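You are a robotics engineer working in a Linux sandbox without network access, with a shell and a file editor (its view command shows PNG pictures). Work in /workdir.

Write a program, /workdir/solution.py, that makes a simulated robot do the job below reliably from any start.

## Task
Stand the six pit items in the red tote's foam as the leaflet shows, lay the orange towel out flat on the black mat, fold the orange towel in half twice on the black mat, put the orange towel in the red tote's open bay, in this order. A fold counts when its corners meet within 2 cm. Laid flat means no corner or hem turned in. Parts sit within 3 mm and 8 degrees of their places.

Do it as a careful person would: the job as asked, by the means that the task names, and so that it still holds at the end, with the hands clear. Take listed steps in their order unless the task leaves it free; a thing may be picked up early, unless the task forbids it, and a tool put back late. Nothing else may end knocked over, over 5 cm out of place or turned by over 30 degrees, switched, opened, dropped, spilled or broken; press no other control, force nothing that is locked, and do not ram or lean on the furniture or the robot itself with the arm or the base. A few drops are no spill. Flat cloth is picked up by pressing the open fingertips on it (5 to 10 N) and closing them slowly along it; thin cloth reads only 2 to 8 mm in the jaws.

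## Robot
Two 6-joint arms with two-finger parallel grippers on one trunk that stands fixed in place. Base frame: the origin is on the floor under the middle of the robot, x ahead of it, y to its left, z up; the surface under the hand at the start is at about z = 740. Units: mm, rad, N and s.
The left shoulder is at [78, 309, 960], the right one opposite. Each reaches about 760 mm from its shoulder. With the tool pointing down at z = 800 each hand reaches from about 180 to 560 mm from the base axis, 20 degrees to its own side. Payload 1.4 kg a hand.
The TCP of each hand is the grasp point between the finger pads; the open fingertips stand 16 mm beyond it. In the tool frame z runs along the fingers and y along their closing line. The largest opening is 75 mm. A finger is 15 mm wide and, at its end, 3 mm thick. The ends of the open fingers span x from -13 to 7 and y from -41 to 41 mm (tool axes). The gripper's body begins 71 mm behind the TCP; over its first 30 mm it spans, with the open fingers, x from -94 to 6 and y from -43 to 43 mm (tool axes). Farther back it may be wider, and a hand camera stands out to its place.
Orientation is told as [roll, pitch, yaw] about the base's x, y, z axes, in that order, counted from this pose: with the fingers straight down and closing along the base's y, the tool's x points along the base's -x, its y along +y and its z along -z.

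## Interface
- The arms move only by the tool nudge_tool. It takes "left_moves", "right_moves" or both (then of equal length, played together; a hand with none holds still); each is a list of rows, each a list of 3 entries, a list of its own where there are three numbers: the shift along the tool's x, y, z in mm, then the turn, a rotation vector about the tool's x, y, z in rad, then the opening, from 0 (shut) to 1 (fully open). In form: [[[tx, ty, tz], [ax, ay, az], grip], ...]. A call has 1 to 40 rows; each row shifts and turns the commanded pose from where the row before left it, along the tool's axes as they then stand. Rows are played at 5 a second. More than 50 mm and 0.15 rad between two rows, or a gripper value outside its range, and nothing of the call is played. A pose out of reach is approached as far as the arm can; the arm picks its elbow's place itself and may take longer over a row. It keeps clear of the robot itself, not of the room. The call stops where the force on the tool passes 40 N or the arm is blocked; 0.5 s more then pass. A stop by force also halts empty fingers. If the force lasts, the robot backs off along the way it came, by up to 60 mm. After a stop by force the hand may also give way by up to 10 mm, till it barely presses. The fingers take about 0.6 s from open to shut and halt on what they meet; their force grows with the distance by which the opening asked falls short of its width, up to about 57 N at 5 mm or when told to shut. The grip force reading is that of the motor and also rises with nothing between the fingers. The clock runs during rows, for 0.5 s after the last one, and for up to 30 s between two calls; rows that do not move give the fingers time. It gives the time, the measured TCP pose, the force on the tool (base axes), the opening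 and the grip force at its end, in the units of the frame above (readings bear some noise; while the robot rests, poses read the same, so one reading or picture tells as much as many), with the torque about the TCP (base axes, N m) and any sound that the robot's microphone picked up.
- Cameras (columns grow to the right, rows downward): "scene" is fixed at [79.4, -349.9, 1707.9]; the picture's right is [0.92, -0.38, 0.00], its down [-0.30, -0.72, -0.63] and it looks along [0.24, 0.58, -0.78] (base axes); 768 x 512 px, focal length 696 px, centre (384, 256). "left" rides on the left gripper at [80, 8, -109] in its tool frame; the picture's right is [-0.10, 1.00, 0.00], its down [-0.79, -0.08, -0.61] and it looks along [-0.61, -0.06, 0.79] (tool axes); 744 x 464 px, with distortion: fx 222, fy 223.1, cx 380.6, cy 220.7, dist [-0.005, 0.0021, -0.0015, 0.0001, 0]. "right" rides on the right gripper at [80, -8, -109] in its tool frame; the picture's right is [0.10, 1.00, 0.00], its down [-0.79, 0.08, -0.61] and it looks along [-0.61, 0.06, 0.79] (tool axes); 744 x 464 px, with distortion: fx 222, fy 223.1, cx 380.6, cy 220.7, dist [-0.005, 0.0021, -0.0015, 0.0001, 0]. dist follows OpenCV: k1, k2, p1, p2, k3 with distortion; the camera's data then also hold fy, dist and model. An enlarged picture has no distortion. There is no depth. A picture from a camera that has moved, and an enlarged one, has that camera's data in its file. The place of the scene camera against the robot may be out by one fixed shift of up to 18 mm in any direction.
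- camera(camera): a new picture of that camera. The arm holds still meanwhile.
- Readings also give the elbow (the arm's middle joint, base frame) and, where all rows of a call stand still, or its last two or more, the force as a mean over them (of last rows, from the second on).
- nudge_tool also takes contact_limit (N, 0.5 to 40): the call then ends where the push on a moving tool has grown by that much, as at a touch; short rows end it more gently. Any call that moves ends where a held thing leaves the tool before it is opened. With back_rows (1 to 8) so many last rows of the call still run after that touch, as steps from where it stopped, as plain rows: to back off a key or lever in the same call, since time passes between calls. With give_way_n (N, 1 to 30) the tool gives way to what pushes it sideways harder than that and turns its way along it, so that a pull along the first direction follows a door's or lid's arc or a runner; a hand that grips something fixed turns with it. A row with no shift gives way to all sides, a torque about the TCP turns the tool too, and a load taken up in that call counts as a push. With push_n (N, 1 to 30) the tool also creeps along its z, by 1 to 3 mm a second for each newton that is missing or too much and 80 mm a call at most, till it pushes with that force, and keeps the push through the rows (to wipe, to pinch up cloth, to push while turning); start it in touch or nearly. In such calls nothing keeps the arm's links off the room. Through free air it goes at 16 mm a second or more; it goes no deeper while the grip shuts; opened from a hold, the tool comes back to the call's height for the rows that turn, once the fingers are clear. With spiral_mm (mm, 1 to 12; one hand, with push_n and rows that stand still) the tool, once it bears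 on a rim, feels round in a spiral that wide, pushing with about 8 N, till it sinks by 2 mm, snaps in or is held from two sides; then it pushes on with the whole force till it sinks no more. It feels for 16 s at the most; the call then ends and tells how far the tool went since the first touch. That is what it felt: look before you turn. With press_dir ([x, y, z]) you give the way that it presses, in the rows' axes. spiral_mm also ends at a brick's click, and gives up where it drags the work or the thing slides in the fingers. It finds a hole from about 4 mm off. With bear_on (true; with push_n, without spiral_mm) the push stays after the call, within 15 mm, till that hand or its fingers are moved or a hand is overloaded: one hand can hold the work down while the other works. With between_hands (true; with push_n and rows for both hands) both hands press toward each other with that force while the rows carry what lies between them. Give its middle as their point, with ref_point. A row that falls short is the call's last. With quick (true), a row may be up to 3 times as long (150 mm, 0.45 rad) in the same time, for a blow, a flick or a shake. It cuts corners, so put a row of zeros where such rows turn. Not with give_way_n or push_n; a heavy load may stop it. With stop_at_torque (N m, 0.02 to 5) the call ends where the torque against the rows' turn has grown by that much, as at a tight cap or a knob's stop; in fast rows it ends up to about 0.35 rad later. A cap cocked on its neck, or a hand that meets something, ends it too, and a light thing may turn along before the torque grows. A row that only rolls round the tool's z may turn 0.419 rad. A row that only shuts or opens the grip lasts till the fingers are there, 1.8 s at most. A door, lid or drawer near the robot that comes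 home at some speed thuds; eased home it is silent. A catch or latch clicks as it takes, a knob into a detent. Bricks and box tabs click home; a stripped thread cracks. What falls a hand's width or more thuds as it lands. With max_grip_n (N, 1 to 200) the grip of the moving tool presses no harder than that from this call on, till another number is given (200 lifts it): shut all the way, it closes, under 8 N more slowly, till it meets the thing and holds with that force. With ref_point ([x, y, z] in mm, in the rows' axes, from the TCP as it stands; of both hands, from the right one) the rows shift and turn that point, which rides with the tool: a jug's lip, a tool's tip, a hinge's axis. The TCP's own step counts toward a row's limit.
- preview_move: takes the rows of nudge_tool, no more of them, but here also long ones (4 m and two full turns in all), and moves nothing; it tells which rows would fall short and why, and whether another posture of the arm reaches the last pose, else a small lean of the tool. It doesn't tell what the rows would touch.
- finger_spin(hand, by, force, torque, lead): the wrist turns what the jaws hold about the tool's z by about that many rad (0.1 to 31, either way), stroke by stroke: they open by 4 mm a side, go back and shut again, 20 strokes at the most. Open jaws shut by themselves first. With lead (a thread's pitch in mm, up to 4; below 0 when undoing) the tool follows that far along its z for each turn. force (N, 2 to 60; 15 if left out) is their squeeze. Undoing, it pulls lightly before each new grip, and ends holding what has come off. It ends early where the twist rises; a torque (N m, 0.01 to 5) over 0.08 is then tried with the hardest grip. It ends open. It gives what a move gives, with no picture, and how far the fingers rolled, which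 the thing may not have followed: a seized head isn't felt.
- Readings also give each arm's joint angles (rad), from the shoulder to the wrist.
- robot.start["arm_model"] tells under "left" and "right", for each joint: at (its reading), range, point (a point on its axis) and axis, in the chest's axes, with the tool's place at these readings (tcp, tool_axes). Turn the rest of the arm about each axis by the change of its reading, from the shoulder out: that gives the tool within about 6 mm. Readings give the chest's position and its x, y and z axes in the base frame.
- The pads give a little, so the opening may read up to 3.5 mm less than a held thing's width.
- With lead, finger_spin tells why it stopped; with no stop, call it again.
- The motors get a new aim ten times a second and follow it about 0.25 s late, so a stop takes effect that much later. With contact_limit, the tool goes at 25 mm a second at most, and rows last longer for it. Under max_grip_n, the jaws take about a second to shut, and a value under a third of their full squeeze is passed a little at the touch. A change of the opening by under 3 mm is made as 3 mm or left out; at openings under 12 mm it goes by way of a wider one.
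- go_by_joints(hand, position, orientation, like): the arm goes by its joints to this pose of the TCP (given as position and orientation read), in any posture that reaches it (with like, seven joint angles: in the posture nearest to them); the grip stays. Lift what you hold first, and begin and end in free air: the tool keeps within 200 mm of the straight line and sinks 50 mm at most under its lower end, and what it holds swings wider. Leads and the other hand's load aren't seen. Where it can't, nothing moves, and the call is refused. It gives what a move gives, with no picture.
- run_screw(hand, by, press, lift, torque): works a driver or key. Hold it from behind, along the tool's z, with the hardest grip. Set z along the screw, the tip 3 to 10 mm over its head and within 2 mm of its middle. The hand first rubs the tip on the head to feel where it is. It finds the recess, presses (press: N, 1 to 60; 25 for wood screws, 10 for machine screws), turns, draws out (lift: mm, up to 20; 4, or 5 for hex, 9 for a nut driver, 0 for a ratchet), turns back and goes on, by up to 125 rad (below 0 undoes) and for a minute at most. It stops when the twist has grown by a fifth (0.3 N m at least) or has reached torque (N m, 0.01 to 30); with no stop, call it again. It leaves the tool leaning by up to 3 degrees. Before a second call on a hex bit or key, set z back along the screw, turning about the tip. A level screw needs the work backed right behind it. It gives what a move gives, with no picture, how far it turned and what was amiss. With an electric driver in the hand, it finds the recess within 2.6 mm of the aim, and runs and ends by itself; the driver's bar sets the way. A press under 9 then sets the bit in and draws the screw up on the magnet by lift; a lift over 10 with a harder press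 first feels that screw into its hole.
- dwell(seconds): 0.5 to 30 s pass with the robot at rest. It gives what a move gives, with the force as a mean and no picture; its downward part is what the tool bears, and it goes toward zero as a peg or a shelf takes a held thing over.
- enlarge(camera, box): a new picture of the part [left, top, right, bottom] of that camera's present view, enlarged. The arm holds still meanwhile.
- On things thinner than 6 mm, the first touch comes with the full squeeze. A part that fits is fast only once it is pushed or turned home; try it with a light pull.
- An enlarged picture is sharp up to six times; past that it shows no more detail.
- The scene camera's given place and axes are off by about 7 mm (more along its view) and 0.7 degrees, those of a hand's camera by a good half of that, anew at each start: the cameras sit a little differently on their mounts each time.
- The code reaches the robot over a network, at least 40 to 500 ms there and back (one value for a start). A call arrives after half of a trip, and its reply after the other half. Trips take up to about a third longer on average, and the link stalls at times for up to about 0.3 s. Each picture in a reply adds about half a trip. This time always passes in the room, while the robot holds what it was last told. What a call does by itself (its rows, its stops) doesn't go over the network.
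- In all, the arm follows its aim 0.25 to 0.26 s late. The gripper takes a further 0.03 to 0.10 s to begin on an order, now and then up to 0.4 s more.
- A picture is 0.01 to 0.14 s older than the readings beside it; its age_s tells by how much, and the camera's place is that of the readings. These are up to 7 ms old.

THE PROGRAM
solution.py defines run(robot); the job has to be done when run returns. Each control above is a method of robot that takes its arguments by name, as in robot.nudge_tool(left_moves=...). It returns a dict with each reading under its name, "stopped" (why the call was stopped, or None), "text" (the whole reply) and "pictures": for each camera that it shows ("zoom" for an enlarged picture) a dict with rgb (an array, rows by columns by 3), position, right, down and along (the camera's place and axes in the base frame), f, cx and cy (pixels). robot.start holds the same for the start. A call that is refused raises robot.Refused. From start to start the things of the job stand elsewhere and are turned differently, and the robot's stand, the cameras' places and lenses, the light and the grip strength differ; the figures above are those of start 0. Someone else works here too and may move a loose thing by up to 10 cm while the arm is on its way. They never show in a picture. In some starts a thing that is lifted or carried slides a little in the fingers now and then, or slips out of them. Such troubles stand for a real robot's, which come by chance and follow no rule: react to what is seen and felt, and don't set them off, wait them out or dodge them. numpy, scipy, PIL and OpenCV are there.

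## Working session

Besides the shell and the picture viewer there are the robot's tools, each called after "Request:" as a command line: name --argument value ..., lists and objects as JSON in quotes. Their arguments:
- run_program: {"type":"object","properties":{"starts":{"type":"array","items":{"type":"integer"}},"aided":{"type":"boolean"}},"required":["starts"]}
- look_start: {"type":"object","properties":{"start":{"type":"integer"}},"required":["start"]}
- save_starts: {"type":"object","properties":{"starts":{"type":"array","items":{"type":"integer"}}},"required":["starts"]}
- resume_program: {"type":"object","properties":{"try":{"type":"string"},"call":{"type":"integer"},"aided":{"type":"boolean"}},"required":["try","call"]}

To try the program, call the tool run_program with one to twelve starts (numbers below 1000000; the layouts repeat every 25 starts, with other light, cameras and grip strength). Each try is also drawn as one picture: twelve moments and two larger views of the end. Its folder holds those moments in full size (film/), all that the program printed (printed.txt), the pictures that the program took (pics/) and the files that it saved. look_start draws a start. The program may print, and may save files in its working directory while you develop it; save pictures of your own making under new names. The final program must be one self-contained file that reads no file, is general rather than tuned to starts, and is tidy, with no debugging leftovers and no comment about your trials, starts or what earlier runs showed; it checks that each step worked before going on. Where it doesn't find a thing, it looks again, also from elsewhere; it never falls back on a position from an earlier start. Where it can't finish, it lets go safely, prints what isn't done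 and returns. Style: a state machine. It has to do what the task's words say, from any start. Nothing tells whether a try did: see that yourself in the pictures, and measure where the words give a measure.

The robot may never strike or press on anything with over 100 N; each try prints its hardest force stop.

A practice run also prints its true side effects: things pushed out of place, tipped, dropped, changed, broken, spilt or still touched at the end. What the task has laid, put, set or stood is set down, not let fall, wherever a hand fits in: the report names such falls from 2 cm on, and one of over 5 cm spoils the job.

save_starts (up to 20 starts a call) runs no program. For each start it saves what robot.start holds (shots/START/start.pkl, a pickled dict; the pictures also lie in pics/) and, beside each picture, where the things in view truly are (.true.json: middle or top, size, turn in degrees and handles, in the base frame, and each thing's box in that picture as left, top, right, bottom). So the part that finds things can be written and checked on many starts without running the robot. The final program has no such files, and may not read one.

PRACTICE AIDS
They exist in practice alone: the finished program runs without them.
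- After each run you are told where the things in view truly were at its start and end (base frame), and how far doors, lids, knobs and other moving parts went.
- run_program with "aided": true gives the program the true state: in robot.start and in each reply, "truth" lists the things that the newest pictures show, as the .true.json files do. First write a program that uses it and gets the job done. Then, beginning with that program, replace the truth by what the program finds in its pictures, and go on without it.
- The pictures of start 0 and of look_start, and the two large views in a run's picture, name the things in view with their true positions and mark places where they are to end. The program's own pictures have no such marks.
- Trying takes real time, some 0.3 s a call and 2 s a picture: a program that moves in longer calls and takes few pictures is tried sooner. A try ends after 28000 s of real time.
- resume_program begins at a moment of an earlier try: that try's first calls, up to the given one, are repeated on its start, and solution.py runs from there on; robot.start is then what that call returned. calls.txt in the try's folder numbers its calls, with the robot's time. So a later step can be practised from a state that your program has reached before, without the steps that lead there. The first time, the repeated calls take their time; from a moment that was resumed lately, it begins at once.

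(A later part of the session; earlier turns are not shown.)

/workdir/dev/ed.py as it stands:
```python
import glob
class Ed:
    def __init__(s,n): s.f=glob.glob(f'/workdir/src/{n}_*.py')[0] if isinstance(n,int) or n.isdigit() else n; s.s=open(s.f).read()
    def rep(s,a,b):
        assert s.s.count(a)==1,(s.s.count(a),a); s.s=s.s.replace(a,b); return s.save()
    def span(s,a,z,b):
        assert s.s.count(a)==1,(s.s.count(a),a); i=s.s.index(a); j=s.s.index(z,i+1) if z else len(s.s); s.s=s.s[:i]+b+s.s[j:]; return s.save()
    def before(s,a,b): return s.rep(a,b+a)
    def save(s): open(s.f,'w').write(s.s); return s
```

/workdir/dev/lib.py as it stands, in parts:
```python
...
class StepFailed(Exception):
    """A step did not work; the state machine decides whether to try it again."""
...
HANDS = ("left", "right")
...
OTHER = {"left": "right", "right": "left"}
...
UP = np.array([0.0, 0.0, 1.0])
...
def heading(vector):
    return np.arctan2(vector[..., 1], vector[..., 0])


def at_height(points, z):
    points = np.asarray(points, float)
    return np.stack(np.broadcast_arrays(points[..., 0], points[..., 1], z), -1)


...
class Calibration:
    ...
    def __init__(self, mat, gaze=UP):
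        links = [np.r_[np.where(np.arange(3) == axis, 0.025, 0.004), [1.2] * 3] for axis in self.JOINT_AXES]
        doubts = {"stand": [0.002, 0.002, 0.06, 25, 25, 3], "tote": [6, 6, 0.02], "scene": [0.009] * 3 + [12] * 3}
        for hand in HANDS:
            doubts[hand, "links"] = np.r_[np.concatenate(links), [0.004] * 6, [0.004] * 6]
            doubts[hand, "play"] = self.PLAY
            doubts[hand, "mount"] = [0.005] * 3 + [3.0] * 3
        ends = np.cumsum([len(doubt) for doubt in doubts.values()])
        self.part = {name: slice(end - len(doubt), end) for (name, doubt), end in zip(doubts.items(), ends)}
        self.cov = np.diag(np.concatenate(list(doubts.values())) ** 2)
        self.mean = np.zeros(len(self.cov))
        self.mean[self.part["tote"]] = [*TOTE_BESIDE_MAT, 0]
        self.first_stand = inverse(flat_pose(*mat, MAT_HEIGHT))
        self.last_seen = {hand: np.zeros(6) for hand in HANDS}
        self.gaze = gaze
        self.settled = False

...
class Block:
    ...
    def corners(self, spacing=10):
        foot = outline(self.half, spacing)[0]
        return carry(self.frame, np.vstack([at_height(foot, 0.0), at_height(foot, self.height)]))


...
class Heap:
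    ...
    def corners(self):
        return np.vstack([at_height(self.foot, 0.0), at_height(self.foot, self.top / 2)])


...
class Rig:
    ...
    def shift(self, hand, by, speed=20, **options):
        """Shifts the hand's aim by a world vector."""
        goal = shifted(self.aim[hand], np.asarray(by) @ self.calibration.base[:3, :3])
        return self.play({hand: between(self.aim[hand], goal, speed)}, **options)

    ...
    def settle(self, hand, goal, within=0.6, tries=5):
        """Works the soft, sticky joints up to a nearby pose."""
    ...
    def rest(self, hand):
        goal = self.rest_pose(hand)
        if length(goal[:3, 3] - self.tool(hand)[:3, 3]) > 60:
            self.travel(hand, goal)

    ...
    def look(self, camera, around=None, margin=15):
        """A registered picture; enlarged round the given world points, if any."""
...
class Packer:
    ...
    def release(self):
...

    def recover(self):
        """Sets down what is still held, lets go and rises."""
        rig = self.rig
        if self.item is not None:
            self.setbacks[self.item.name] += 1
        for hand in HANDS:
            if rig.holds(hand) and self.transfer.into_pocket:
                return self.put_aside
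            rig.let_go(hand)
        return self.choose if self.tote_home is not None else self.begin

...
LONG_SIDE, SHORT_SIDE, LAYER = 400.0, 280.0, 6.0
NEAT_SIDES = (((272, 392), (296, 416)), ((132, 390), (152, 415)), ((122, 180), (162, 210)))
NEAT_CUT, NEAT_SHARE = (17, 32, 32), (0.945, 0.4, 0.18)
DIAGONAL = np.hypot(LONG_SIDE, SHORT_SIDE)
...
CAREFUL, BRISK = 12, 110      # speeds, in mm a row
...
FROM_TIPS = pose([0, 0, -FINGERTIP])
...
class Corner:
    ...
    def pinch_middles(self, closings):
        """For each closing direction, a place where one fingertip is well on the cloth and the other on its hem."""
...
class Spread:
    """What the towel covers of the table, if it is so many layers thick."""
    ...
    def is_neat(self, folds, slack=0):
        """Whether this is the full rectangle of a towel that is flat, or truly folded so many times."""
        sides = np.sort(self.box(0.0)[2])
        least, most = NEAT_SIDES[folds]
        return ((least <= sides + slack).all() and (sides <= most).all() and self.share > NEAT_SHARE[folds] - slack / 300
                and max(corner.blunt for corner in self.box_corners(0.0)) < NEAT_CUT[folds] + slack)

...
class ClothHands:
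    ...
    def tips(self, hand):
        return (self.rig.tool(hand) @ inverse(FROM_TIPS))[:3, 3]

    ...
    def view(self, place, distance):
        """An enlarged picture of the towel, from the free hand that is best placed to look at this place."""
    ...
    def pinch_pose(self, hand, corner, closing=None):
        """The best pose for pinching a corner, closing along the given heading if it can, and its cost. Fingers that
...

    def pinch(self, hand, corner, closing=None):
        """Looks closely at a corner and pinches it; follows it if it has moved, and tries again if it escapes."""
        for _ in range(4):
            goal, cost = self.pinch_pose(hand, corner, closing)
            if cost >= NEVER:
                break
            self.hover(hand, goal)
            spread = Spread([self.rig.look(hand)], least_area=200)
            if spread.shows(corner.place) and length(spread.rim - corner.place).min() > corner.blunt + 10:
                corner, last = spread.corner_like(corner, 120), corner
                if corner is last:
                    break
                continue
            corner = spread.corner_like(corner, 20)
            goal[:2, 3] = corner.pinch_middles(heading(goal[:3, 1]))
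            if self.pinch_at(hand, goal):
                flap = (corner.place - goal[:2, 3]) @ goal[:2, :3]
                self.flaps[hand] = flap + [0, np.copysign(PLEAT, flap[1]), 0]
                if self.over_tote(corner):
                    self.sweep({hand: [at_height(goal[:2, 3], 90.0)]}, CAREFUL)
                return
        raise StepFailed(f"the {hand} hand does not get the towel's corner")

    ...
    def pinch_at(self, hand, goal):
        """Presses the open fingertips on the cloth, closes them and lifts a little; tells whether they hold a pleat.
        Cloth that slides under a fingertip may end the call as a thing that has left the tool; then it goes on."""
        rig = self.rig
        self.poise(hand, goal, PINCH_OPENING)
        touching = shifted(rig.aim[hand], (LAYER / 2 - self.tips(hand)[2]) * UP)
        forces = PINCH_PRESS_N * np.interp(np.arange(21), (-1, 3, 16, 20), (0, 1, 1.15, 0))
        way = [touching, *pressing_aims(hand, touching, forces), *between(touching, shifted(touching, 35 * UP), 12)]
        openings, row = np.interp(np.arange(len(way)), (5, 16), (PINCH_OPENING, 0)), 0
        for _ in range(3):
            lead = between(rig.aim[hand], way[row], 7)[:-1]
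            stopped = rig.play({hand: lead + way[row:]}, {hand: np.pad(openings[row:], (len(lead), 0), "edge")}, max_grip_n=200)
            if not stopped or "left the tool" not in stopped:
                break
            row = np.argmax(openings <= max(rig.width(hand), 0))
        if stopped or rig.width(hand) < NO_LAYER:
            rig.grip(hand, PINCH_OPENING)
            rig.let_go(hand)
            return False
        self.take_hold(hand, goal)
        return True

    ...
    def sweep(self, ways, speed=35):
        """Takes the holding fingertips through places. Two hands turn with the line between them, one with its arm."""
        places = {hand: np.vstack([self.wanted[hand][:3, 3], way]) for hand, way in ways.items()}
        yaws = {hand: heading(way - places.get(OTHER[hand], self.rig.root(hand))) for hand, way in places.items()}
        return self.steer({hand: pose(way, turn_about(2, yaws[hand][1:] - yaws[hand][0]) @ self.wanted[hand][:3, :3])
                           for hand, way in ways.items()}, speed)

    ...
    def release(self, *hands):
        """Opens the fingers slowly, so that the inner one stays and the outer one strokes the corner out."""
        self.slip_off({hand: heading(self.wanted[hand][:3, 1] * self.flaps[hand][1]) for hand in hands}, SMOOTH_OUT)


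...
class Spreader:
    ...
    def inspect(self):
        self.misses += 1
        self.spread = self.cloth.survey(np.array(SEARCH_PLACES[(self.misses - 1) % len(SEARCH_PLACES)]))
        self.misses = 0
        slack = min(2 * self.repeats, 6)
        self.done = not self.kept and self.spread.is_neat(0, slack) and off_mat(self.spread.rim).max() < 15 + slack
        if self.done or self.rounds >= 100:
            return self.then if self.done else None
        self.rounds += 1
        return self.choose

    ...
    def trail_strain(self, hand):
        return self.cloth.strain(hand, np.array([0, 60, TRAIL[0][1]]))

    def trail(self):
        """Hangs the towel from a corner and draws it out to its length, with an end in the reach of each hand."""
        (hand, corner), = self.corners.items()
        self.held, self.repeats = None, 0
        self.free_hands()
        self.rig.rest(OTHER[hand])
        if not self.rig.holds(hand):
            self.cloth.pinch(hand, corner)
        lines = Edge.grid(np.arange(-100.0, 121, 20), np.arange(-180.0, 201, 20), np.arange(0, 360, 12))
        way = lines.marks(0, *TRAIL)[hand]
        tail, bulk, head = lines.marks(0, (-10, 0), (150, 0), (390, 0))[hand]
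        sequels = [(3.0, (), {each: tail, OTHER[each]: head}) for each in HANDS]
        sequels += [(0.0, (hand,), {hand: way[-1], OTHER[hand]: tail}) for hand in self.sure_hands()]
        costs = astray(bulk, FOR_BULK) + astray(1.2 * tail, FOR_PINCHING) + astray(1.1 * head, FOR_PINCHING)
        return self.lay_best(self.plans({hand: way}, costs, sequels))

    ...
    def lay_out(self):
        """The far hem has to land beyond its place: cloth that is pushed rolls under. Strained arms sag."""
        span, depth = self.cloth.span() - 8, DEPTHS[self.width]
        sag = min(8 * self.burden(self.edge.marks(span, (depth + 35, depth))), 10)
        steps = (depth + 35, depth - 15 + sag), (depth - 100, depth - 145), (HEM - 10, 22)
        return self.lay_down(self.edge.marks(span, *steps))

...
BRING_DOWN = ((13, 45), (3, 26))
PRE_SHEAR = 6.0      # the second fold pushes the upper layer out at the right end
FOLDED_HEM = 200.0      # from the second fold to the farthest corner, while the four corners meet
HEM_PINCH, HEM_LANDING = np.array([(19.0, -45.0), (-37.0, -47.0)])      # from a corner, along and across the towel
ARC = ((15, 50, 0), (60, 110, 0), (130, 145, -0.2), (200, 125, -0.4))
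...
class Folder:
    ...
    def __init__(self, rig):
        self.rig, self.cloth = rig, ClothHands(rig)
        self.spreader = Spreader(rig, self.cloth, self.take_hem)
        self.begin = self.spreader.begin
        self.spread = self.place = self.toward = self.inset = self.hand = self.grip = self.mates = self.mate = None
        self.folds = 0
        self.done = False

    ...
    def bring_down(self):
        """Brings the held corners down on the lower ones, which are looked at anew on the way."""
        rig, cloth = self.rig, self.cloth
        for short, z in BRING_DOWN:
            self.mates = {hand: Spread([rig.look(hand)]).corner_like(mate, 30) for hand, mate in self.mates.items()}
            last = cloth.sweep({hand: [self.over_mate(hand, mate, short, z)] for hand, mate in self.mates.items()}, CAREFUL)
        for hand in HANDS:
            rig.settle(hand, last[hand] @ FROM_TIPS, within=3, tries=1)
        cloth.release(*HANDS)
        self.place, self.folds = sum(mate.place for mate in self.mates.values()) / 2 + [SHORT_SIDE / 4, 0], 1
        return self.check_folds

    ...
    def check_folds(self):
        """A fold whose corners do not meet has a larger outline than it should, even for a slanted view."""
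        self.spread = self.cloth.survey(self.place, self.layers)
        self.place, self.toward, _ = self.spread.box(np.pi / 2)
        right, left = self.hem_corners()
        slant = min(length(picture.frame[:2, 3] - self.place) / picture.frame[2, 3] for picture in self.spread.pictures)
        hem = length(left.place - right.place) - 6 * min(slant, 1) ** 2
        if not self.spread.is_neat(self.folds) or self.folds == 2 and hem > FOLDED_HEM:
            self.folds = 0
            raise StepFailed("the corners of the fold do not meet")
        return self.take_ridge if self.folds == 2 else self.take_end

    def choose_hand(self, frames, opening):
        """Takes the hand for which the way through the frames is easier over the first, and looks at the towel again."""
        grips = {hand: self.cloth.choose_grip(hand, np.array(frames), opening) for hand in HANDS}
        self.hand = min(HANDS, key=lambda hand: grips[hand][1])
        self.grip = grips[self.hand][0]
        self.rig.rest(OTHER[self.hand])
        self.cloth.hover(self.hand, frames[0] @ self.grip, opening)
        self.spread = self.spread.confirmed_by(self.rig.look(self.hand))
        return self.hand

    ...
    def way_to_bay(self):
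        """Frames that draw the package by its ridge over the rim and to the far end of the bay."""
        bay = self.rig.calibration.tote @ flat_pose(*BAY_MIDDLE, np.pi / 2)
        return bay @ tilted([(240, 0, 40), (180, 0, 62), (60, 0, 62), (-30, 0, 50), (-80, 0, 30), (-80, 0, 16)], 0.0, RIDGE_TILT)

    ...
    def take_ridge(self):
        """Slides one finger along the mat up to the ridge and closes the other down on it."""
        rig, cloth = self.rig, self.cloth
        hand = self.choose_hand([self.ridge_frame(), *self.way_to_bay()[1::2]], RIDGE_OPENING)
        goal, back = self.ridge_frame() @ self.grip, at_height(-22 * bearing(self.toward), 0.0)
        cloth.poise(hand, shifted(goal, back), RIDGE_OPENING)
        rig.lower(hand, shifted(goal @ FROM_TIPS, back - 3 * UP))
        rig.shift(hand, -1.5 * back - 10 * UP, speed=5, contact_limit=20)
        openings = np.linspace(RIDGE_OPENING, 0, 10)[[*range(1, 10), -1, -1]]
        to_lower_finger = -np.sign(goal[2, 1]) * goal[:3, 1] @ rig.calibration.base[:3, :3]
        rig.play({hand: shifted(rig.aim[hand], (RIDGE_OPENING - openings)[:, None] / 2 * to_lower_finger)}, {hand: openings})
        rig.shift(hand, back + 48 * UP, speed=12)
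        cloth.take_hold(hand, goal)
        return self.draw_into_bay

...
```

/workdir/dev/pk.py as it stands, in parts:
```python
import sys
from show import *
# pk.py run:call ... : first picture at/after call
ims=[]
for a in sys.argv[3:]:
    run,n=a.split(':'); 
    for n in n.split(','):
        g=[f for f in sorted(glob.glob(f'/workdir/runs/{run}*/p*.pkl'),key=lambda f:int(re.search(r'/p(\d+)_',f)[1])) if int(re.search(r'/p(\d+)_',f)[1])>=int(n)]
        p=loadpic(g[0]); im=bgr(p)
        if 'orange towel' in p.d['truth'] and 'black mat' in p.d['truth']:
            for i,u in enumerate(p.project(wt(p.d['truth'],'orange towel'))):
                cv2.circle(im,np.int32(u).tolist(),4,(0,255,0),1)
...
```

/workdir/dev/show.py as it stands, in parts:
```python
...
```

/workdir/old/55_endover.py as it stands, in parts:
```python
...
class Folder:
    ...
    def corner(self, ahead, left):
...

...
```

View /tmp/m.png

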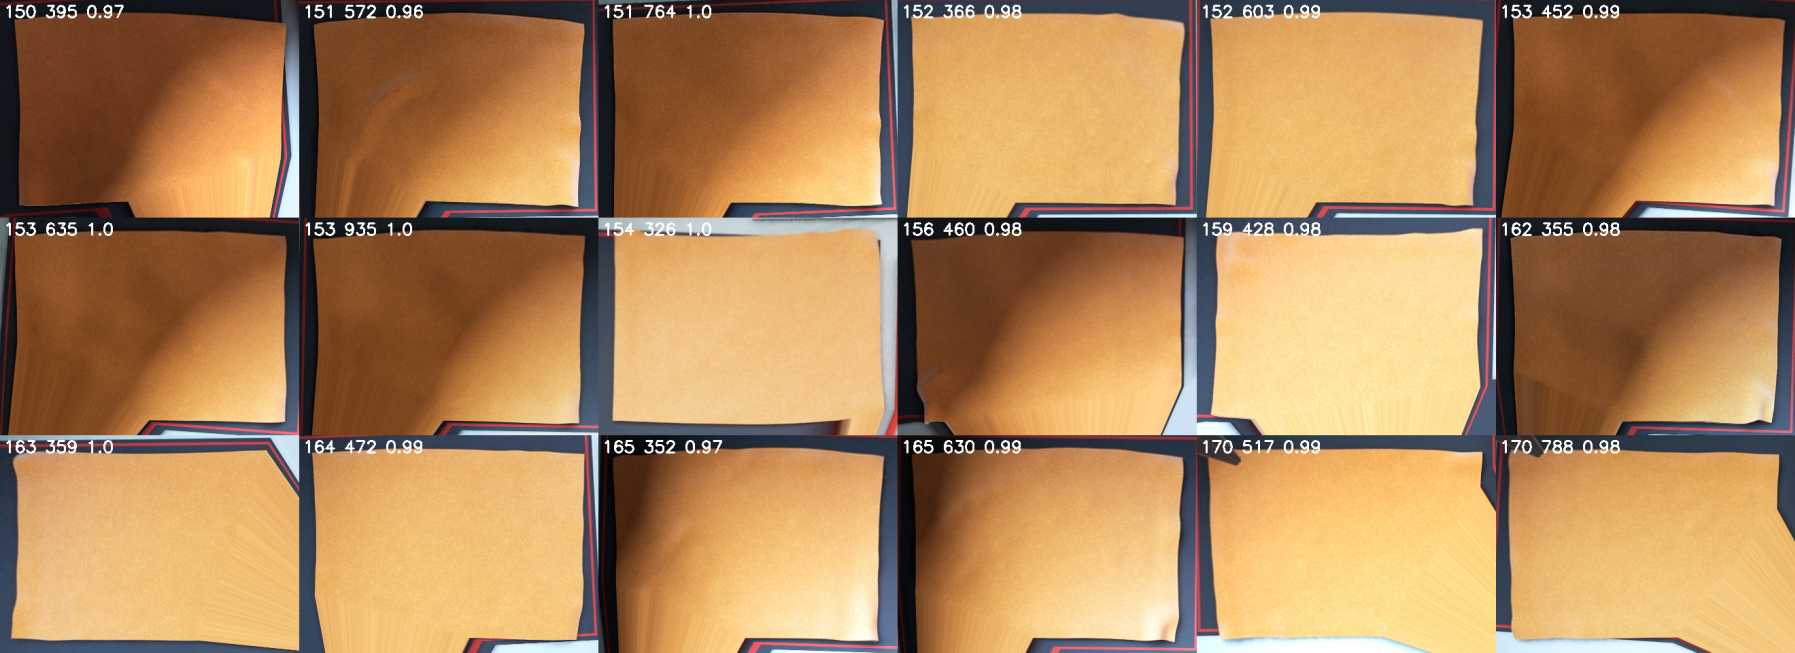

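```bash
cd /workdir/dev; cat > e_.py <<'E'
from ed import Ed
e=Ed(45)
e.rep("NEAT_CUT, NEAT_SHARE = (17, 32, 32), (0.945, 0.4, 0.18)","NEAT_CUT, NEAT_SHARE = (18, 32, 32), (0.936, 0.4, 0.18)")
e.rep('''    def pinch(self, hand, corner, closing=None):
        """Looks closely at a corner and pinches it; follows it if it has moved, and tries again if it escapes."""''','''    def pinch(self, hand, corner, closing=None, below=0):
        """Looks closely at a corner, which has so many layers below it, and pinches it; follows it if it has moved,
        and tries again if it escapes."""''')
e.rep("            spread = Spread([self.rig.look(hand)], least_area=200)","            spread = Spread([self.rig.look(hand)], below + 1, least_area=200)")
e.rep("            goal[:2, 3] = corner.pinch_middles(heading(goal[:3, 1]))\n","            goal[:3, 3] = at_height(corner.pinch_middles(heading(goal[:3, 1])), below * LAYER)\n")
e.rep("(LAYER / 2 - self.tips(hand)[2]) * UP","(goal[2, 3] + LAYER / 2 - self.tips(hand)[2]) * UP")
e=Ed(50)
e.rep("        slack = min(2 * self.repeats, 6)","        slack = min(2 * self.repeats, 5)")
e.rep("span, depth = self.cloth.span() - 8,","span, depth = self.cloth.span() - 5,")
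e.before("    def trail(self):",'''    def unfold(self, corner, layers):
        """Pinches the uppermost of a folded towel's corners."""
        hand = min(HANDS, key=lambda hand: self.cloth.pinch_pose(hand, corner)[1] + self.trail_strain(hand))
        self.rig.rest(OTHER[hand])
        self.cloth.pinch(hand, corner, below=layers - 1)
        self.corners, self.done = {hand: replace(corner, doubt=0.25)}, False
        return self.trail

''')
e=Ed(55)
e.span("PRE_SHEAR = ","HEM_PINCH, HEM_LANDING",'''PRE_SHEAR, TUG = 5.0, 9.0      # the upper layer goes leftward, as the second fold pushes it out at the right end
FOLDED_HEM = (186.0, 200.5)      # from the second fold to the farthest corner, while the four corners meet
''')
e.rep('''        """Brings the held corners down on the lower ones, which are looked at anew on the way."""''','''        """Brings the held corners down on the lower ones, which are looked at anew on the way. The left hand lets go
        last, when it has drawn the slack out of the hem."""''')
e.rep("        cloth.release(*HANDS)\n",'''        cloth.release("right")
        last = cloth.sweep({"left": [cloth.wanted["left"][:3, 3] + [0, TUG, 0]]}, CAREFUL)
        rig.settle("left", last["left"] @ FROM_TIPS, within=2, tries=2)
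        cloth.release("left")
''')
e.rep('''        for hand in HANDS:
            rig.settle(hand, last[hand] @ FROM_TIPS, within=3, tries=1)
''','''        rig.settle("right", last["right"] @ FROM_TIPS, within=3, tries=1)
''')
e.span("        if not self.spread.is_neat(self.folds) or self.folds == 2 and hem","    def choose_hand",'''        if self.spread.is_neat(self.folds) and (self.folds == 1 or FOLDED_HEM[0] < hem < FOLDED_HEM[1]):
            return self.take_ridge if self.folds == 2 else self.take_end
        self.stack, self.folds = (left, self.layers), 0
        raise StepFailed("the corners of the fold do not meet")

''')
e.rep("A fold whose corners do not meet has a larger outline than it should, even for a slanted view.","A fold whose corners do not meet has another outline than it should; a slanted view enlarges it a little.")
e.rep("        self.folds = 0\n        self.done = False","        self.folds, self.stack = 0, None\n        self.done = False")
e.rep("(-80, 0, 30), (-80, 0, 16)","(-90, 0, 30), (-90, 0, 16)")
e.rep("rig.shift(hand, -1.5 * back - 10 * UP, speed=5, contact_limit=20)","rig.shift(hand, -1.6 * back - 8 * UP, speed=5)")
e.span("    def recover(self):",None,'''    def start_over(self):
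        stack, self.stack = self.stack, None
        return self.spreader.unfold(*stack)

    def recover(self):
        state = self.spreader.recover()
        return self.check_folds if self.folds else self.start_over if self.stack else state
''')
E
python3 e_.py; python3 build.py; for s in 150 153 156 163; do ./T 089_start$s 200 | sed -n '/STATE draw_into_bay/,$p' | head -8; done; python3 pk.py 4 0.6 089_start150:489 089_start153:1028 089_start156:548 089_start159:557,560 089_start163:471 089_start154:419 089_start164:569
```

```text
STATE draw_into_bay call 481 real 1552
STATE check_bay call 486 real 1576
 BOX 0.24 [ 37 -377] [201 143] (-26,-479 0.0) (-34,-279 4.8T) (108,-282 0.0) (110,-460 2.8)
TOWEL [[-29,-278,18],[-33,-283,10],[-36,-289,5],[-34,-285,22]] 0.27
 GAP survey 13 [[3,6,5],[7,11,13],[2,4,17]] at [ -36 -289 5]
The pit kit is packed.
STATE draw_into_bay call 1018 real 3103
STATE check_bay call 1023 real 3128
 BOX 0.23 [ 37 -388] [202 144] (-47,-454 9.7) (-36,-433 0.7) (-2,-279 1.7T) (129,-312 0.0) (83,-494 1.8)
TOWEL [[-5,-279,25],[-1,-275,21],[-6,-276,5],[-14,-292,25]] 0.26
 GAP survey 21 [[5,1,16],[1,-3,20],[-8,-16,20]] at [ -6 -276 5]
The pit kit is packed.
STATE draw_into_bay call 540 real 1570
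STATE check_bay call 545 real 1593
 BOX 0.21 [ 66 -375] [205 156] (4,-474 15.1) (14,-268 5.1T) (156,-281 2.5) (125,-449 2.4)
TOWEL [[-1,-286,22],[1,-275,5],[0,-279,11],[6,-265,10]] 0.27
 GAP survey 22 [[5,10,5],[-1,-4,6],[-2,-11,17]] at [ 1 -275 5]
The pit kit is packed.
STATE draw_into_bay call 465 real 1365
STATE check_bay call 470 real 1424
 BOX 0.23 [ 56 -367] [202 141] (-7,-461 0.4) (-6,-272 1.7T) (115,-257 0.8) (123,-461 2.7)
TOWEL [[-21,-286,11],[-6,-268,17],[-6,-269,6],[-12,-275,25]] 0.26
 GAP survey 23 [[-15,-17,5],[0,1,11],[-6,-6,19]] at [ -6 -269 6]
The pit kit is packed.
```

View /tmp/m.png

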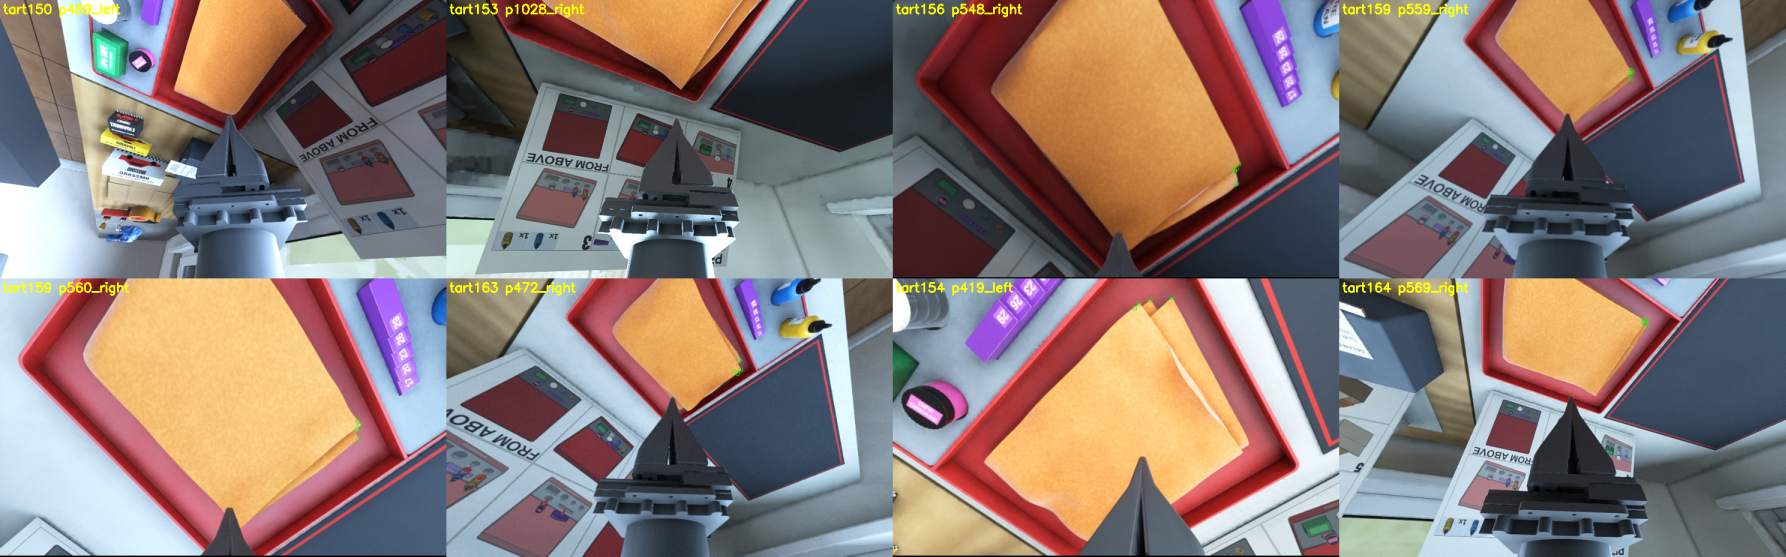

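```bash
cd /workdir; ls; ls dev | head -80; wc -l src/*.py; cat dev/build.py; cat dev/ttrace.py; cat dev/full.py
```

```text
dev
old
pics
runs
shots
solution.py
src
start0
L
T
V
W
X
__pycache__
base.py
build.py
bundle0.py
c_data.py
c_show.py
corn.pkl
crop.py
e1.py
e10.py
e11.py
e12.py
e13.py
e14.py
e15.py
e16.py
e2.py
e20.py
e3.py
e4.py
e5.py
e6.py
e7.py
e8.py
e9.py
e_.py
ed.py
errm.py
fing.py
full.py
fx.py
geo0.py
h_.py
harness.py
hist.py
itrace.py
kin0.py
lib.py
mock.py
mont.py
off.py
pk.py
plot.py
room.py
rounds.py
seg.py
seq.py
show.py
summ.py
t1.py
t_.py
t_ch2.py
t_coarse.py
t_col.py
t_dg.py
t_f2.py
t_find.py
t_fl.py
t_flip.py
t_h2.py
t_hang.py
t_heap.py
t_hem.py
t_hull.py
t_item.py
t_land.py
t_lay.py
t_lay2.py
t_lean.py
t_lean2.py
t_left.py
t_lo.py
t_moved.py
t_or.py
t_pl.py
    20 src/00_head.py
   181 src/10_arm.py
   179 src/20_picture.py
   306 src/25_station.py
   483 src/30_rig.py
   231 src/35_finding.py
   445 src/40_items.py
   448 src/45_cloth.py
   282 src/50_towel.py
   204 src/55_folding.py
    63 src/90_main.py
  2842 total
import glob,sys,symtable,builtins,ast,re
parts=[open(f).read().rstrip()+'\n' for f in sorted(glob.glob('/workdir/src/*.py'))]
code='\n\n'.join(parts)
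open('/workdir/dev/lib.py','w').write(code)
def check(code):
    top=symtable.symtable(code,'s','exec')
    known={s.get_name() for s in top.get_symbols() if s.is_assigned() or s.is_imported() or s.is_namespace()}|set(dir(builtins))
    def walk(t):
        for s in t.get_symbols():
            if s.is_referenced() and (s.is_global() or t is top) and s.get_name() not in known|{'self'}: print('UNDEFINED',s.get_name(),'in',t.get_name())
        for c in t.get_children(): walk(c)
    walk(top)
    tree=ast.parse(code)
    defined=set(re.findall(r'def (\w+)',code))|set(re.findall(r'^    (\w+)(?:, (?:\w+))* ?[:=]',code,re.M))
    for n in ast.walk(tree):
        if isinstance(n,ast.Attribute) and isinstance(n.ctx,ast.Store): defined.add(n.attr)
    for n in ast.walk(tree):
        if isinstance(n,ast.Attribute) and n.attr not in defined:
            v=n.value; nm=v.id if isinstance(v,ast.Name) else v.attr if isinstance(v,ast.Attribute) else None
            if nm in('self','rig','picture','calibration','item','transfer','cloth'): print('NO ATTR',nm,n.attr,n.lineno)
if len(sys.argv)>1:
    if sys.argv[1]!='final':
        code+='\n\n'+open('/workdir/dev/harness.py').read()+''.join('\n\n'+open(f).read() for f in sys.argv[1:])
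    open('/workdir/solution.py','w').write(code)
    compile(code,'solution.py','exec')
check(code)
LIMIT=3300; VERB=0
def tw(tag=''):
    r=wtruth('orange towel')
    if r is None: return
    c,o=r; dbg('TOWEL',tag,c.astype(int).tolist(),o); return c
def film(rig,tag='',cam='scene'):
    if 'orange towel' not in SPY.truth: return
    p=rig.look(cam); return tw(tag)
def _wrapc(cls,n,after=None,before=None):
    f=getattr(cls,n)
    def g(self,*a,**k):
        if before: before(self,*a,**k)
        r=f(self,*a,**k)
        if after: after(self,r,*a,**k)
        return r
    setattr(cls,n,g)
def _cs(c):
    r=wtruth('orange towel'); return f'({c.place[0]:.0f},{c.place[1]:.0f} {c.doubt:.1f}{"T" if r and length(r[0][:,:2]-c.place).min()<11 else ""})'
_wrapc(Spread,'__init__',lambda s,r,*a,**k:VERB and (dbg('  SPREAD area %.2f open %d'%(s.area/112000,s.open_ended.sum()),*map(_cs,s.corners)),tw()))
_wrapc(ClothHands,'take_hold',before=lambda s,h,T:dbg('  PINCH',h,T[:2,3].round(),'closing',np.degrees(heading(T[:3,1])).round(),'lean',np.degrees(np.arcsin(-T[2,0])).round(),'width',s.rig.width(h),'tips',s.tips(h).round(),'true',*_near(T[:2,3])))
_wrapc(ClothHands,'stretch',lambda s,r,*a,**k:(dbg('  SPAN',r),film(s.rig,'stretched')))
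def gap(tag):
    if 'orange towel' not in SPY.truth: return
    c=wtruth('orange towel')[0]; c=c[np.lexsort((c[:,2],(c[:,1]-c[:,1].min())//200))]; g=max(length(a[:2]-b[:2]) for a in c for b in c)
    dbg('   GAP',tag,*([int(g),(c[1:]-c[0]).astype(int).tolist()] if g<150 else ['pairs',(c[1::2]-c[::2]).astype(int).tolist()]),'at',c[0])
_wrapc(ClothHands,'steer',lambda s,r,ways,*a,**k:(VERB or max(length(r[h][:3,3]-s.tips(h)) for h in ways)>25) and dbg('  steered',*[f'{h[0]} {r[h][:3,3].round()} {s.tips(h).round()} bend {np.degrees(length(s.bend[h].ravel())):.0f} w{s.rig.width(h)}' for h in ways]))
_wrapc(ClothHands,'survey',lambda s,r,*a,**k:(dbg('  BOX %.2f'%(r.area/112000),*[np.round(x) for x in r.box(np.pi/2)[::2]],*map(_cs,r.corners)),tw(),gap('survey') if len(a)>1 else 0))
def _near(p):
    r=wtruth('orange towel')
    return [] if r is None else [(c-at_height(p,0.)).round().astype(int).tolist() for c in r[0] if length(c[:2]-p)<110]
_wrapc(Spread,'corner_like',lambda s,r,c,*a:dbg('  corner' if r is not c else '  UNSEEN corner',r.place.round(),'true-seen',*_near(r.place)))
_wrapc(Spread,'is_neat',lambda s,r,f,*a,**k:k or dbg('  NEAT',f,r,'cut',[int(length(s.rim-c.place).min()) for c in s.box_corners(0.)]))
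_wrapc(ClothHands,'lay',lambda s,r,ways,*a:dbg('  LAY',*[f'{h[0]} {w[0].round()} {w[-1].round()} at {s.tips(h).round()}' for h,w in ways.items()]))
def _dg(s,r,ways,*a):
    if len(ways)==2 and s.span()>400:
        for h in HANDS: s.rig.look(h)
        dbg('  DIAGPICS',SPY.n); tw('diag')
_wrapc(ClothHands,'lay',_dg)
def _rs(machine,patience):
    state=machine.begin
    while state is not None and patience>0 and time.time()-SPY.t0<LIMIT:
        it=getattr(machine,'item',None)
        dbg('STATE',state.__name__,it.name if it else '',wtruth(it.name) if it else '','call',SPY.n,'real %.0f'%(time.time()-SPY.t0))
        try: state=state()
        except Exception as failure:
            isinstance(failure,StepFailed) or dbg(traceback.format_exc())
            print(f"Setback: {failure}."); state,patience=machine.recover,patience-1
run_states=_rs
def _trace(cls):
    for n,f in list(vars(cls).items()):
        if n in('begin','choose','search','hover','pick','carry_over','insert','set_down','release','draw_tote_out','finish','slide_tote_back','recover','put_aside'):
            def g(self,f=f,n=n):
                it=getattr(self,'item',None); dbg('STATE',n,it.name if it else '',wtruth(it.name) if it else ''); return f(self)
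            setattr(cls,n,g)
_plan=Packer.plan
def _plan2(self,*a):
    t=time.time(); tr=_plan(self,*a); T=tr.start@tr.grasp; E=tr.end@tr.grasp
    dbg('PLAN',self.item.name,tr.hand,'lean',np.degrees(np.arcsin(-T[2,0])),np.degrees(np.arcsin(-E[2,0])),'w',tr.width,tr.into_pocket,tr.start[:3,3],tr.start[2,:3],'->',tr.end[:3,3],tr.end[2,:3],time.time()-t); return tr
Packer.plan=_plan2
_fi=fit_item
def fit_item(p,it,F,cov):
    G,fit=_fi(p,it,F,cov)
    who=sys._getframe(1).f_code.co_name
    if who not in('find_item','match') or who=='match' and cov[0,0]<0.001: dbg('    ',who,it.name,fit.matched,fit.share,np.degrees(fit.change[:3]),fit.change[3:],'mid',carry(G,np.array([[0,0,it.height/2]]))[0],'tilt',np.degrees(np.arccos(min(1,G[2,2]))),wtruth(it.name))
    return G,fit
_fd=find_item
def find_item(p,it,tote,tipped=False,expected=None):
    c,F=_fd(p,it,tote,tipped,expected)
    if tipped: dbg('     find',it.name,c,*(() if F is None else (carry(F,np.array([[0,0,it.height/2]]))[0],F[2,:3])),wtruth(it.name))
    return c,F
_run=run
@harness
def run(robot):
    _run(robot)
```

```bash
cd /workdir; cat src/55_folding.py
```

```text
# ---------------------------------------------------------------- folding the towel and stowing it

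LAY_UNDER = ((-50, 280), (80, 135), (150, 80), (135, 90))
BRING_DOWN = ((13, 45), (3, 26))
PRE_SHEAR, TUG = 5.0, 9.0      # the upper layer goes leftward, as the second fold pushes it out at the right end
FOLDED_HEM = (186.0, 200.5)      # from the second fold to the farthest corner, while the four corners meet
HEM_PINCH, HEM_LANDING = np.array([(19.0, -45.0), (-37.0, -47.0)])      # from a corner, along and across the towel
ARC = ((15, 50, 0), (60, 110, 0), (130, 145, -0.2), (200, 125, -0.4))
LAND = ((55, 70), (25, 48), (0, 35))
DRAGGED = 14.0      # how far the lower half follows the end that is lifted
PINCH_TILT, LANDING_TILT = 0.175, -0.44
ROLL_OUT = ((1, 0, 12), (3, 0, 24), (6, 0, 36), (12, 0, 45), (22, 2, 45), (32, 10, 45), (35, 30, 45), (30, 65, 45))
BACK_OUT = ((3, 3, 18), (6, 6, 26), (9, 9, 34), (12, 12, 42), (0, 14, 42), (-12, 22, 42), (-20, 50, 42), (-20, 80, 42))
RIDGE_OPENING, RIDGE_TILT, SCOOP_TILT = 55.0, 0.78, 1.05


class Folder:
    """States that fold the flat towel twice and put it in the bay. For the first fold it is lifted by its near hem,
    the far hem is laid down under it, and the held corners are brought back onto that. For the second, one end is
    pinched against a finger that stands on the mat, and carried over."""

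    def __init__(self, rig):
        self.rig, self.cloth = rig, ClothHands(rig)
        self.spreader = Spreader(rig, self.cloth, self.take_hem)
        self.begin = self.spreader.begin
        self.spread = self.place = self.toward = self.inset = self.hand = self.grip = self.mates = self.mate = None
        self.folds, self.stack = 0, None
        self.done = False

    def undone(self):
        steps = ["lay the towel flat", "fold the towel", "fold the towel again", "put the towel in the bay"]
        return steps[self.spreader.done + self.folds + self.done:]

    @property
    def layers(self):
        return 2 ** self.folds

    def take_hem(self):
        spread, self.folds = self.spreader.spread, 0
        right, left = (spread.corner_like(corner, 20) for corner in spread.box_corners(0.0)[:2])
        self.cloth.pinch_edge({"left": left, "right": right})
        return self.lay_under

    def lay_under(self):
        """Lays the lower half down away from the robot, as well in line with the bay as the hands reach."""
        span = LONG_SIDE - sum(abs(self.cloth.flap(hand)[1]) for hand in HANDS) - 4
        lines = Edge.grid(np.arange(-165.0, -34, 5), np.arange(-25.0, 26, 5), [0])
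        ends = np.array([lines.mark(hand, LONG_SIDE + 20) for hand in HANDS])
        cramped = np.maximum(170 - self.rig.obstacles()["trunk"].across(ends).min(0), 0)
        costs = (self.spreader.burden(lines.marks(span, *LAY_UNDER, (0, 0))) + abs(lines.middle - [-80, 0]).sum(1) / 150
                 + np.sum((off_mat(ends) / 12) ** 2, 0) + (cramped / 50) ** 2)
        self.cloth.lay(lines[costs.argmin()].marks(span, *LAY_UNDER), BRISK)
        self.inset = (LONG_SIDE - 4 - self.cloth.span()) / 2
        return self.find_mates

    def over_mate(self, hand, mate, short, z):
        """Where the fingertips are when their corner is so far short of a lower one, with the hem just not taut."""
        return at_height(mate.place + [short - self.cloth.flap(hand)[0], PRE_SHEAR - SIDE[hand] * self.inset], z)

    def find_mates(self):
        """Brings the held corners back step by step, till each hand's camera has had the lower corner in view."""
        rig, cloth = self.rig, self.cloth
        self.mates, ways = {}, {}
        for step in range(8):
            for hand in HANDS:
                place = cloth.wanted[hand][:2, 3] + [cloth.flap(hand)[0] - 75, SIDE[hand] * self.inset - PRE_SHEAR]
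                place[0] = max([place[0]] + [mate.place[0] - 12 * step for mate in self.mates.values()])
                guess = self.mates.get(hand) or Corner(place, -SIDE[hand] * np.pi / 4)
                mate = Spread([rig.look(hand)]).corner_like(guess, 30 if hand in self.mates else 70)
                ways[hand] = [np.maximum(self.over_mate(hand, mate, 40, 62.0), [*FOR_PINCHING[0], 0])]
                if mate is not guess:
                    self.mates[hand] = mate
            cloth.sweep(ways, CAREFUL)
            if len(self.mates) == 2:
                return self.bring_down
        raise StepFailed("the lower corners are not in sight")

    def bring_down(self):
        """Brings the held corners down on the lower ones, which are looked at anew on the way. The left hand lets go
        last, when it has drawn the slack out of the hem."""
        rig, cloth = self.rig, self.cloth
        for short, z in BRING_DOWN:
            self.mates = {hand: Spread([rig.look(hand)]).corner_like(mate, 30) for hand, mate in self.mates.items()}
            last = cloth.sweep({hand: [self.over_mate(hand, mate, short, z)] for hand, mate in self.mates.items()}, CAREFUL)
        rig.settle("right", last["right"] @ FROM_TIPS, within=3, tries=1)
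        cloth.release("right")
        last = cloth.sweep({"left": [cloth.wanted["left"][:3, 3] + [0, TUG, 0]]}, CAREFUL)
        rig.settle("left", last["left"] @ FROM_TIPS, within=2, tries=2)
        cloth.release("left")
        self.place, self.folds = sum(mate.place for mate in self.mates.values()) / 2 + [SHORT_SIDE / 4, 0], 1
        return self.check_folds

    def hem_corners(self):
        return [self.spread.corner_like(corner, 25) for corner in self.spread.box_corners(self.toward)[1::2]]

    def check_folds(self):
        """A fold whose corners do not meet has another outline than it should; a slanted view enlarges it a little."""
        self.spread = self.cloth.survey(self.place, self.layers)
        self.place, self.toward, _ = self.spread.box(np.pi / 2)
        right, left = self.hem_corners()
        slant = min(length(picture.frame[:2, 3] - self.place) / picture.frame[2, 3] for picture in self.spread.pictures)
        hem = length(left.place - right.place) - 6 * min(slant, 1) ** 2
        if self.spread.is_neat(self.folds) and (self.folds == 1 or FOLDED_HEM[0] < hem < FOLDED_HEM[1]):
            return self.take_ridge if self.folds == 2 else self.take_end
        self.stack, self.folds = (left, self.layers), 0
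        raise StepFailed("the corners of the fold do not meet")

    def choose_hand(self, frames, opening):
        """Takes the hand for which the way through the frames is easier over the first, and looks at the towel again."""
        grips = {hand: self.cloth.choose_grip(hand, np.array(frames), opening) for hand in HANDS}
        self.hand = min(HANDS, key=lambda hand: grips[hand][1])
        self.grip = grips[self.hand][0]
        self.rig.rest(OTHER[self.hand])
        self.cloth.hover(self.hand, frames[0] @ self.grip, opening)
        self.spread = self.spread.confirmed_by(self.rig.look(self.hand))
        return self.hand

    def end_frame(self, through, ahead, z, tilt):
        """A frame by the towel's end that is nearer to the tote, on the line along the towel through a place."""
        along, beside = axes(self.toward) @ (self.spread.rim - through).T
        end = np.percentile(along[abs(beside) < 18], 15)
        return tilted(at_height(through + (end + ahead) * bearing(self.toward), z), self.toward, tilt)

    def take_end(self):
        cloth = self.cloth
        corner, mate = self.hem_corners()
        self.mate = replace(mate, place=mate.place - DRAGGED * bearing(self.toward))
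        through, landing = [corner.place, self.mate.place] + [HEM_PINCH, HEM_LANDING] @ axes(self.toward)
        hand = self.choose_hand([self.end_frame(through, HEM_PINCH[0], 0, PINCH_TILT),
                                 tilted(at_height(landing, 35), self.toward, LANDING_TILT)], PINCH_OPENING)
        if not cloth.pinch_at(hand, self.end_frame(through, HEM_PINCH[0], 0, PINCH_TILT) @ self.grip):
            raise StepFailed("the fingers did not get the towel's end")
        if self.rig.width(hand) < TWO_LAYERS:
            cloth.sweep({hand: [at_height(cloth.wanted[hand][:2, 3], 18)]}, CAREFUL)
            cloth.slip_off({hand: self.toward + np.pi}, SMOOTH_OUT)
            raise StepFailed("the fingers got only the upper layer")
        return self.carry_over

    def carry_over(self):
        """Brings the held end down on the other one, which is looked at anew on the way, and lets it roll out."""
        rig, cloth, hand = self.rig, self.cloth, self.hand
        ahead, z, tilt = np.transpose(ARC)
        places = at_height(cloth.tips(hand)[:2] + ahead[:, None] * bearing(self.toward), z)
        cloth.steer({hand: tilted(places, self.toward, tilt) @ self.grip})
        for short, z in LAND:
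            self.mate = Spread([rig.look(hand)], self.layers).corner_like(self.mate, 25)
            place = at_height(self.mate.place + (HEM_LANDING - [short, 0]) @ axes(self.toward), z)
            last = cloth.steer({hand: [tilted(place, self.toward, LANDING_TILT) @ self.grip]}, CAREFUL)
        rig.settle(hand, last[hand] @ FROM_TIPS, within=2, tries=2)
        cloth.slip_off({hand: self.toward}, ROLL_OUT)
        self.place, self.folds = self.mate.place - [95, 65] @ axes(self.toward), 2
        return self.check_folds

    def way_to_bay(self):
        """Frames that draw the package by its ridge over the rim and to the far end of the bay."""
        bay = self.rig.calibration.tote @ flat_pose(*BAY_MIDDLE, np.pi / 2)
        return bay @ tilted([(240, 0, 40), (180, 0, 62), (60, 0, 62), (-30, 0, 50), (-90, 0, 30), (-90, 0, 16)], 0.0, RIDGE_TILT)

    def ridge_frame(self):
        """Where the open fingertips are when the lower one lies under the bulge of the second fold."""
        return self.end_frame(self.place, *RIDGE_OPENING / 2 * bearing(SCOOP_TILT), SCOOP_TILT)

    def take_ridge(self):
        """Slides one finger along the mat up to the ridge and closes the other down on it."""
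        rig, cloth = self.rig, self.cloth
        hand = self.choose_hand([self.ridge_frame(), *self.way_to_bay()[1::2]], RIDGE_OPENING)
        goal, back = self.ridge_frame() @ self.grip, at_height(-22 * bearing(self.toward), 0.0)
        cloth.poise(hand, shifted(goal, back), RIDGE_OPENING)
        rig.lower(hand, shifted(goal @ FROM_TIPS, back - 3 * UP))
        rig.shift(hand, -1.6 * back - 8 * UP, speed=5)
        openings = np.linspace(RIDGE_OPENING, 0, 10)[[*range(1, 10), -1, -1]]
        to_lower_finger = -np.sign(goal[2, 1]) * goal[:3, 1] @ rig.calibration.base[:3, :3]
        rig.play({hand: shifted(rig.aim[hand], (RIDGE_OPENING - openings)[:, None] / 2 * to_lower_finger)}, {hand: openings})
        rig.shift(hand, back + 48 * UP, speed=12)
        cloth.take_hold(hand, goal)
        return self.draw_into_bay

    def draw_into_bay(self):
        self.cloth.steer({self.hand: self.way_to_bay()[:2] @ self.grip})
        self.rig.look(self.hand)
        frames = self.way_to_bay()
        self.cloth.steer({self.hand: frames[2:] @ self.grip})
        toward = heading(frames[-1, :3, 0])
        self.cloth.slip_off({self.hand: toward}, BACK_OUT)
        self.place = frames[-1, :2, 3] + 75 * bearing(toward)
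        return self.check_bay

    def check_bay(self):
        rig = self.rig
        rig.blocks.pop("towel", None)
        self.spread = self.cloth.survey(self.place, self.layers)
        rim = carry(inverse(rig.calibration.tote), at_height(self.spread.rim, 0.0))[:, :2]
        if (abs(rim - BAY_MIDDLE) > BAY_HALF + 5).any():
            raise StepFailed("the towel is not all in the bay")
        self.done = True
        return None

    def start_over(self):
        stack, self.stack = self.stack, None
        return self.spreader.unfold(*stack)

    def recover(self):
        state = self.spreader.recover()
        return self.check_folds if self.folds else self.start_over if self.stack else state
```

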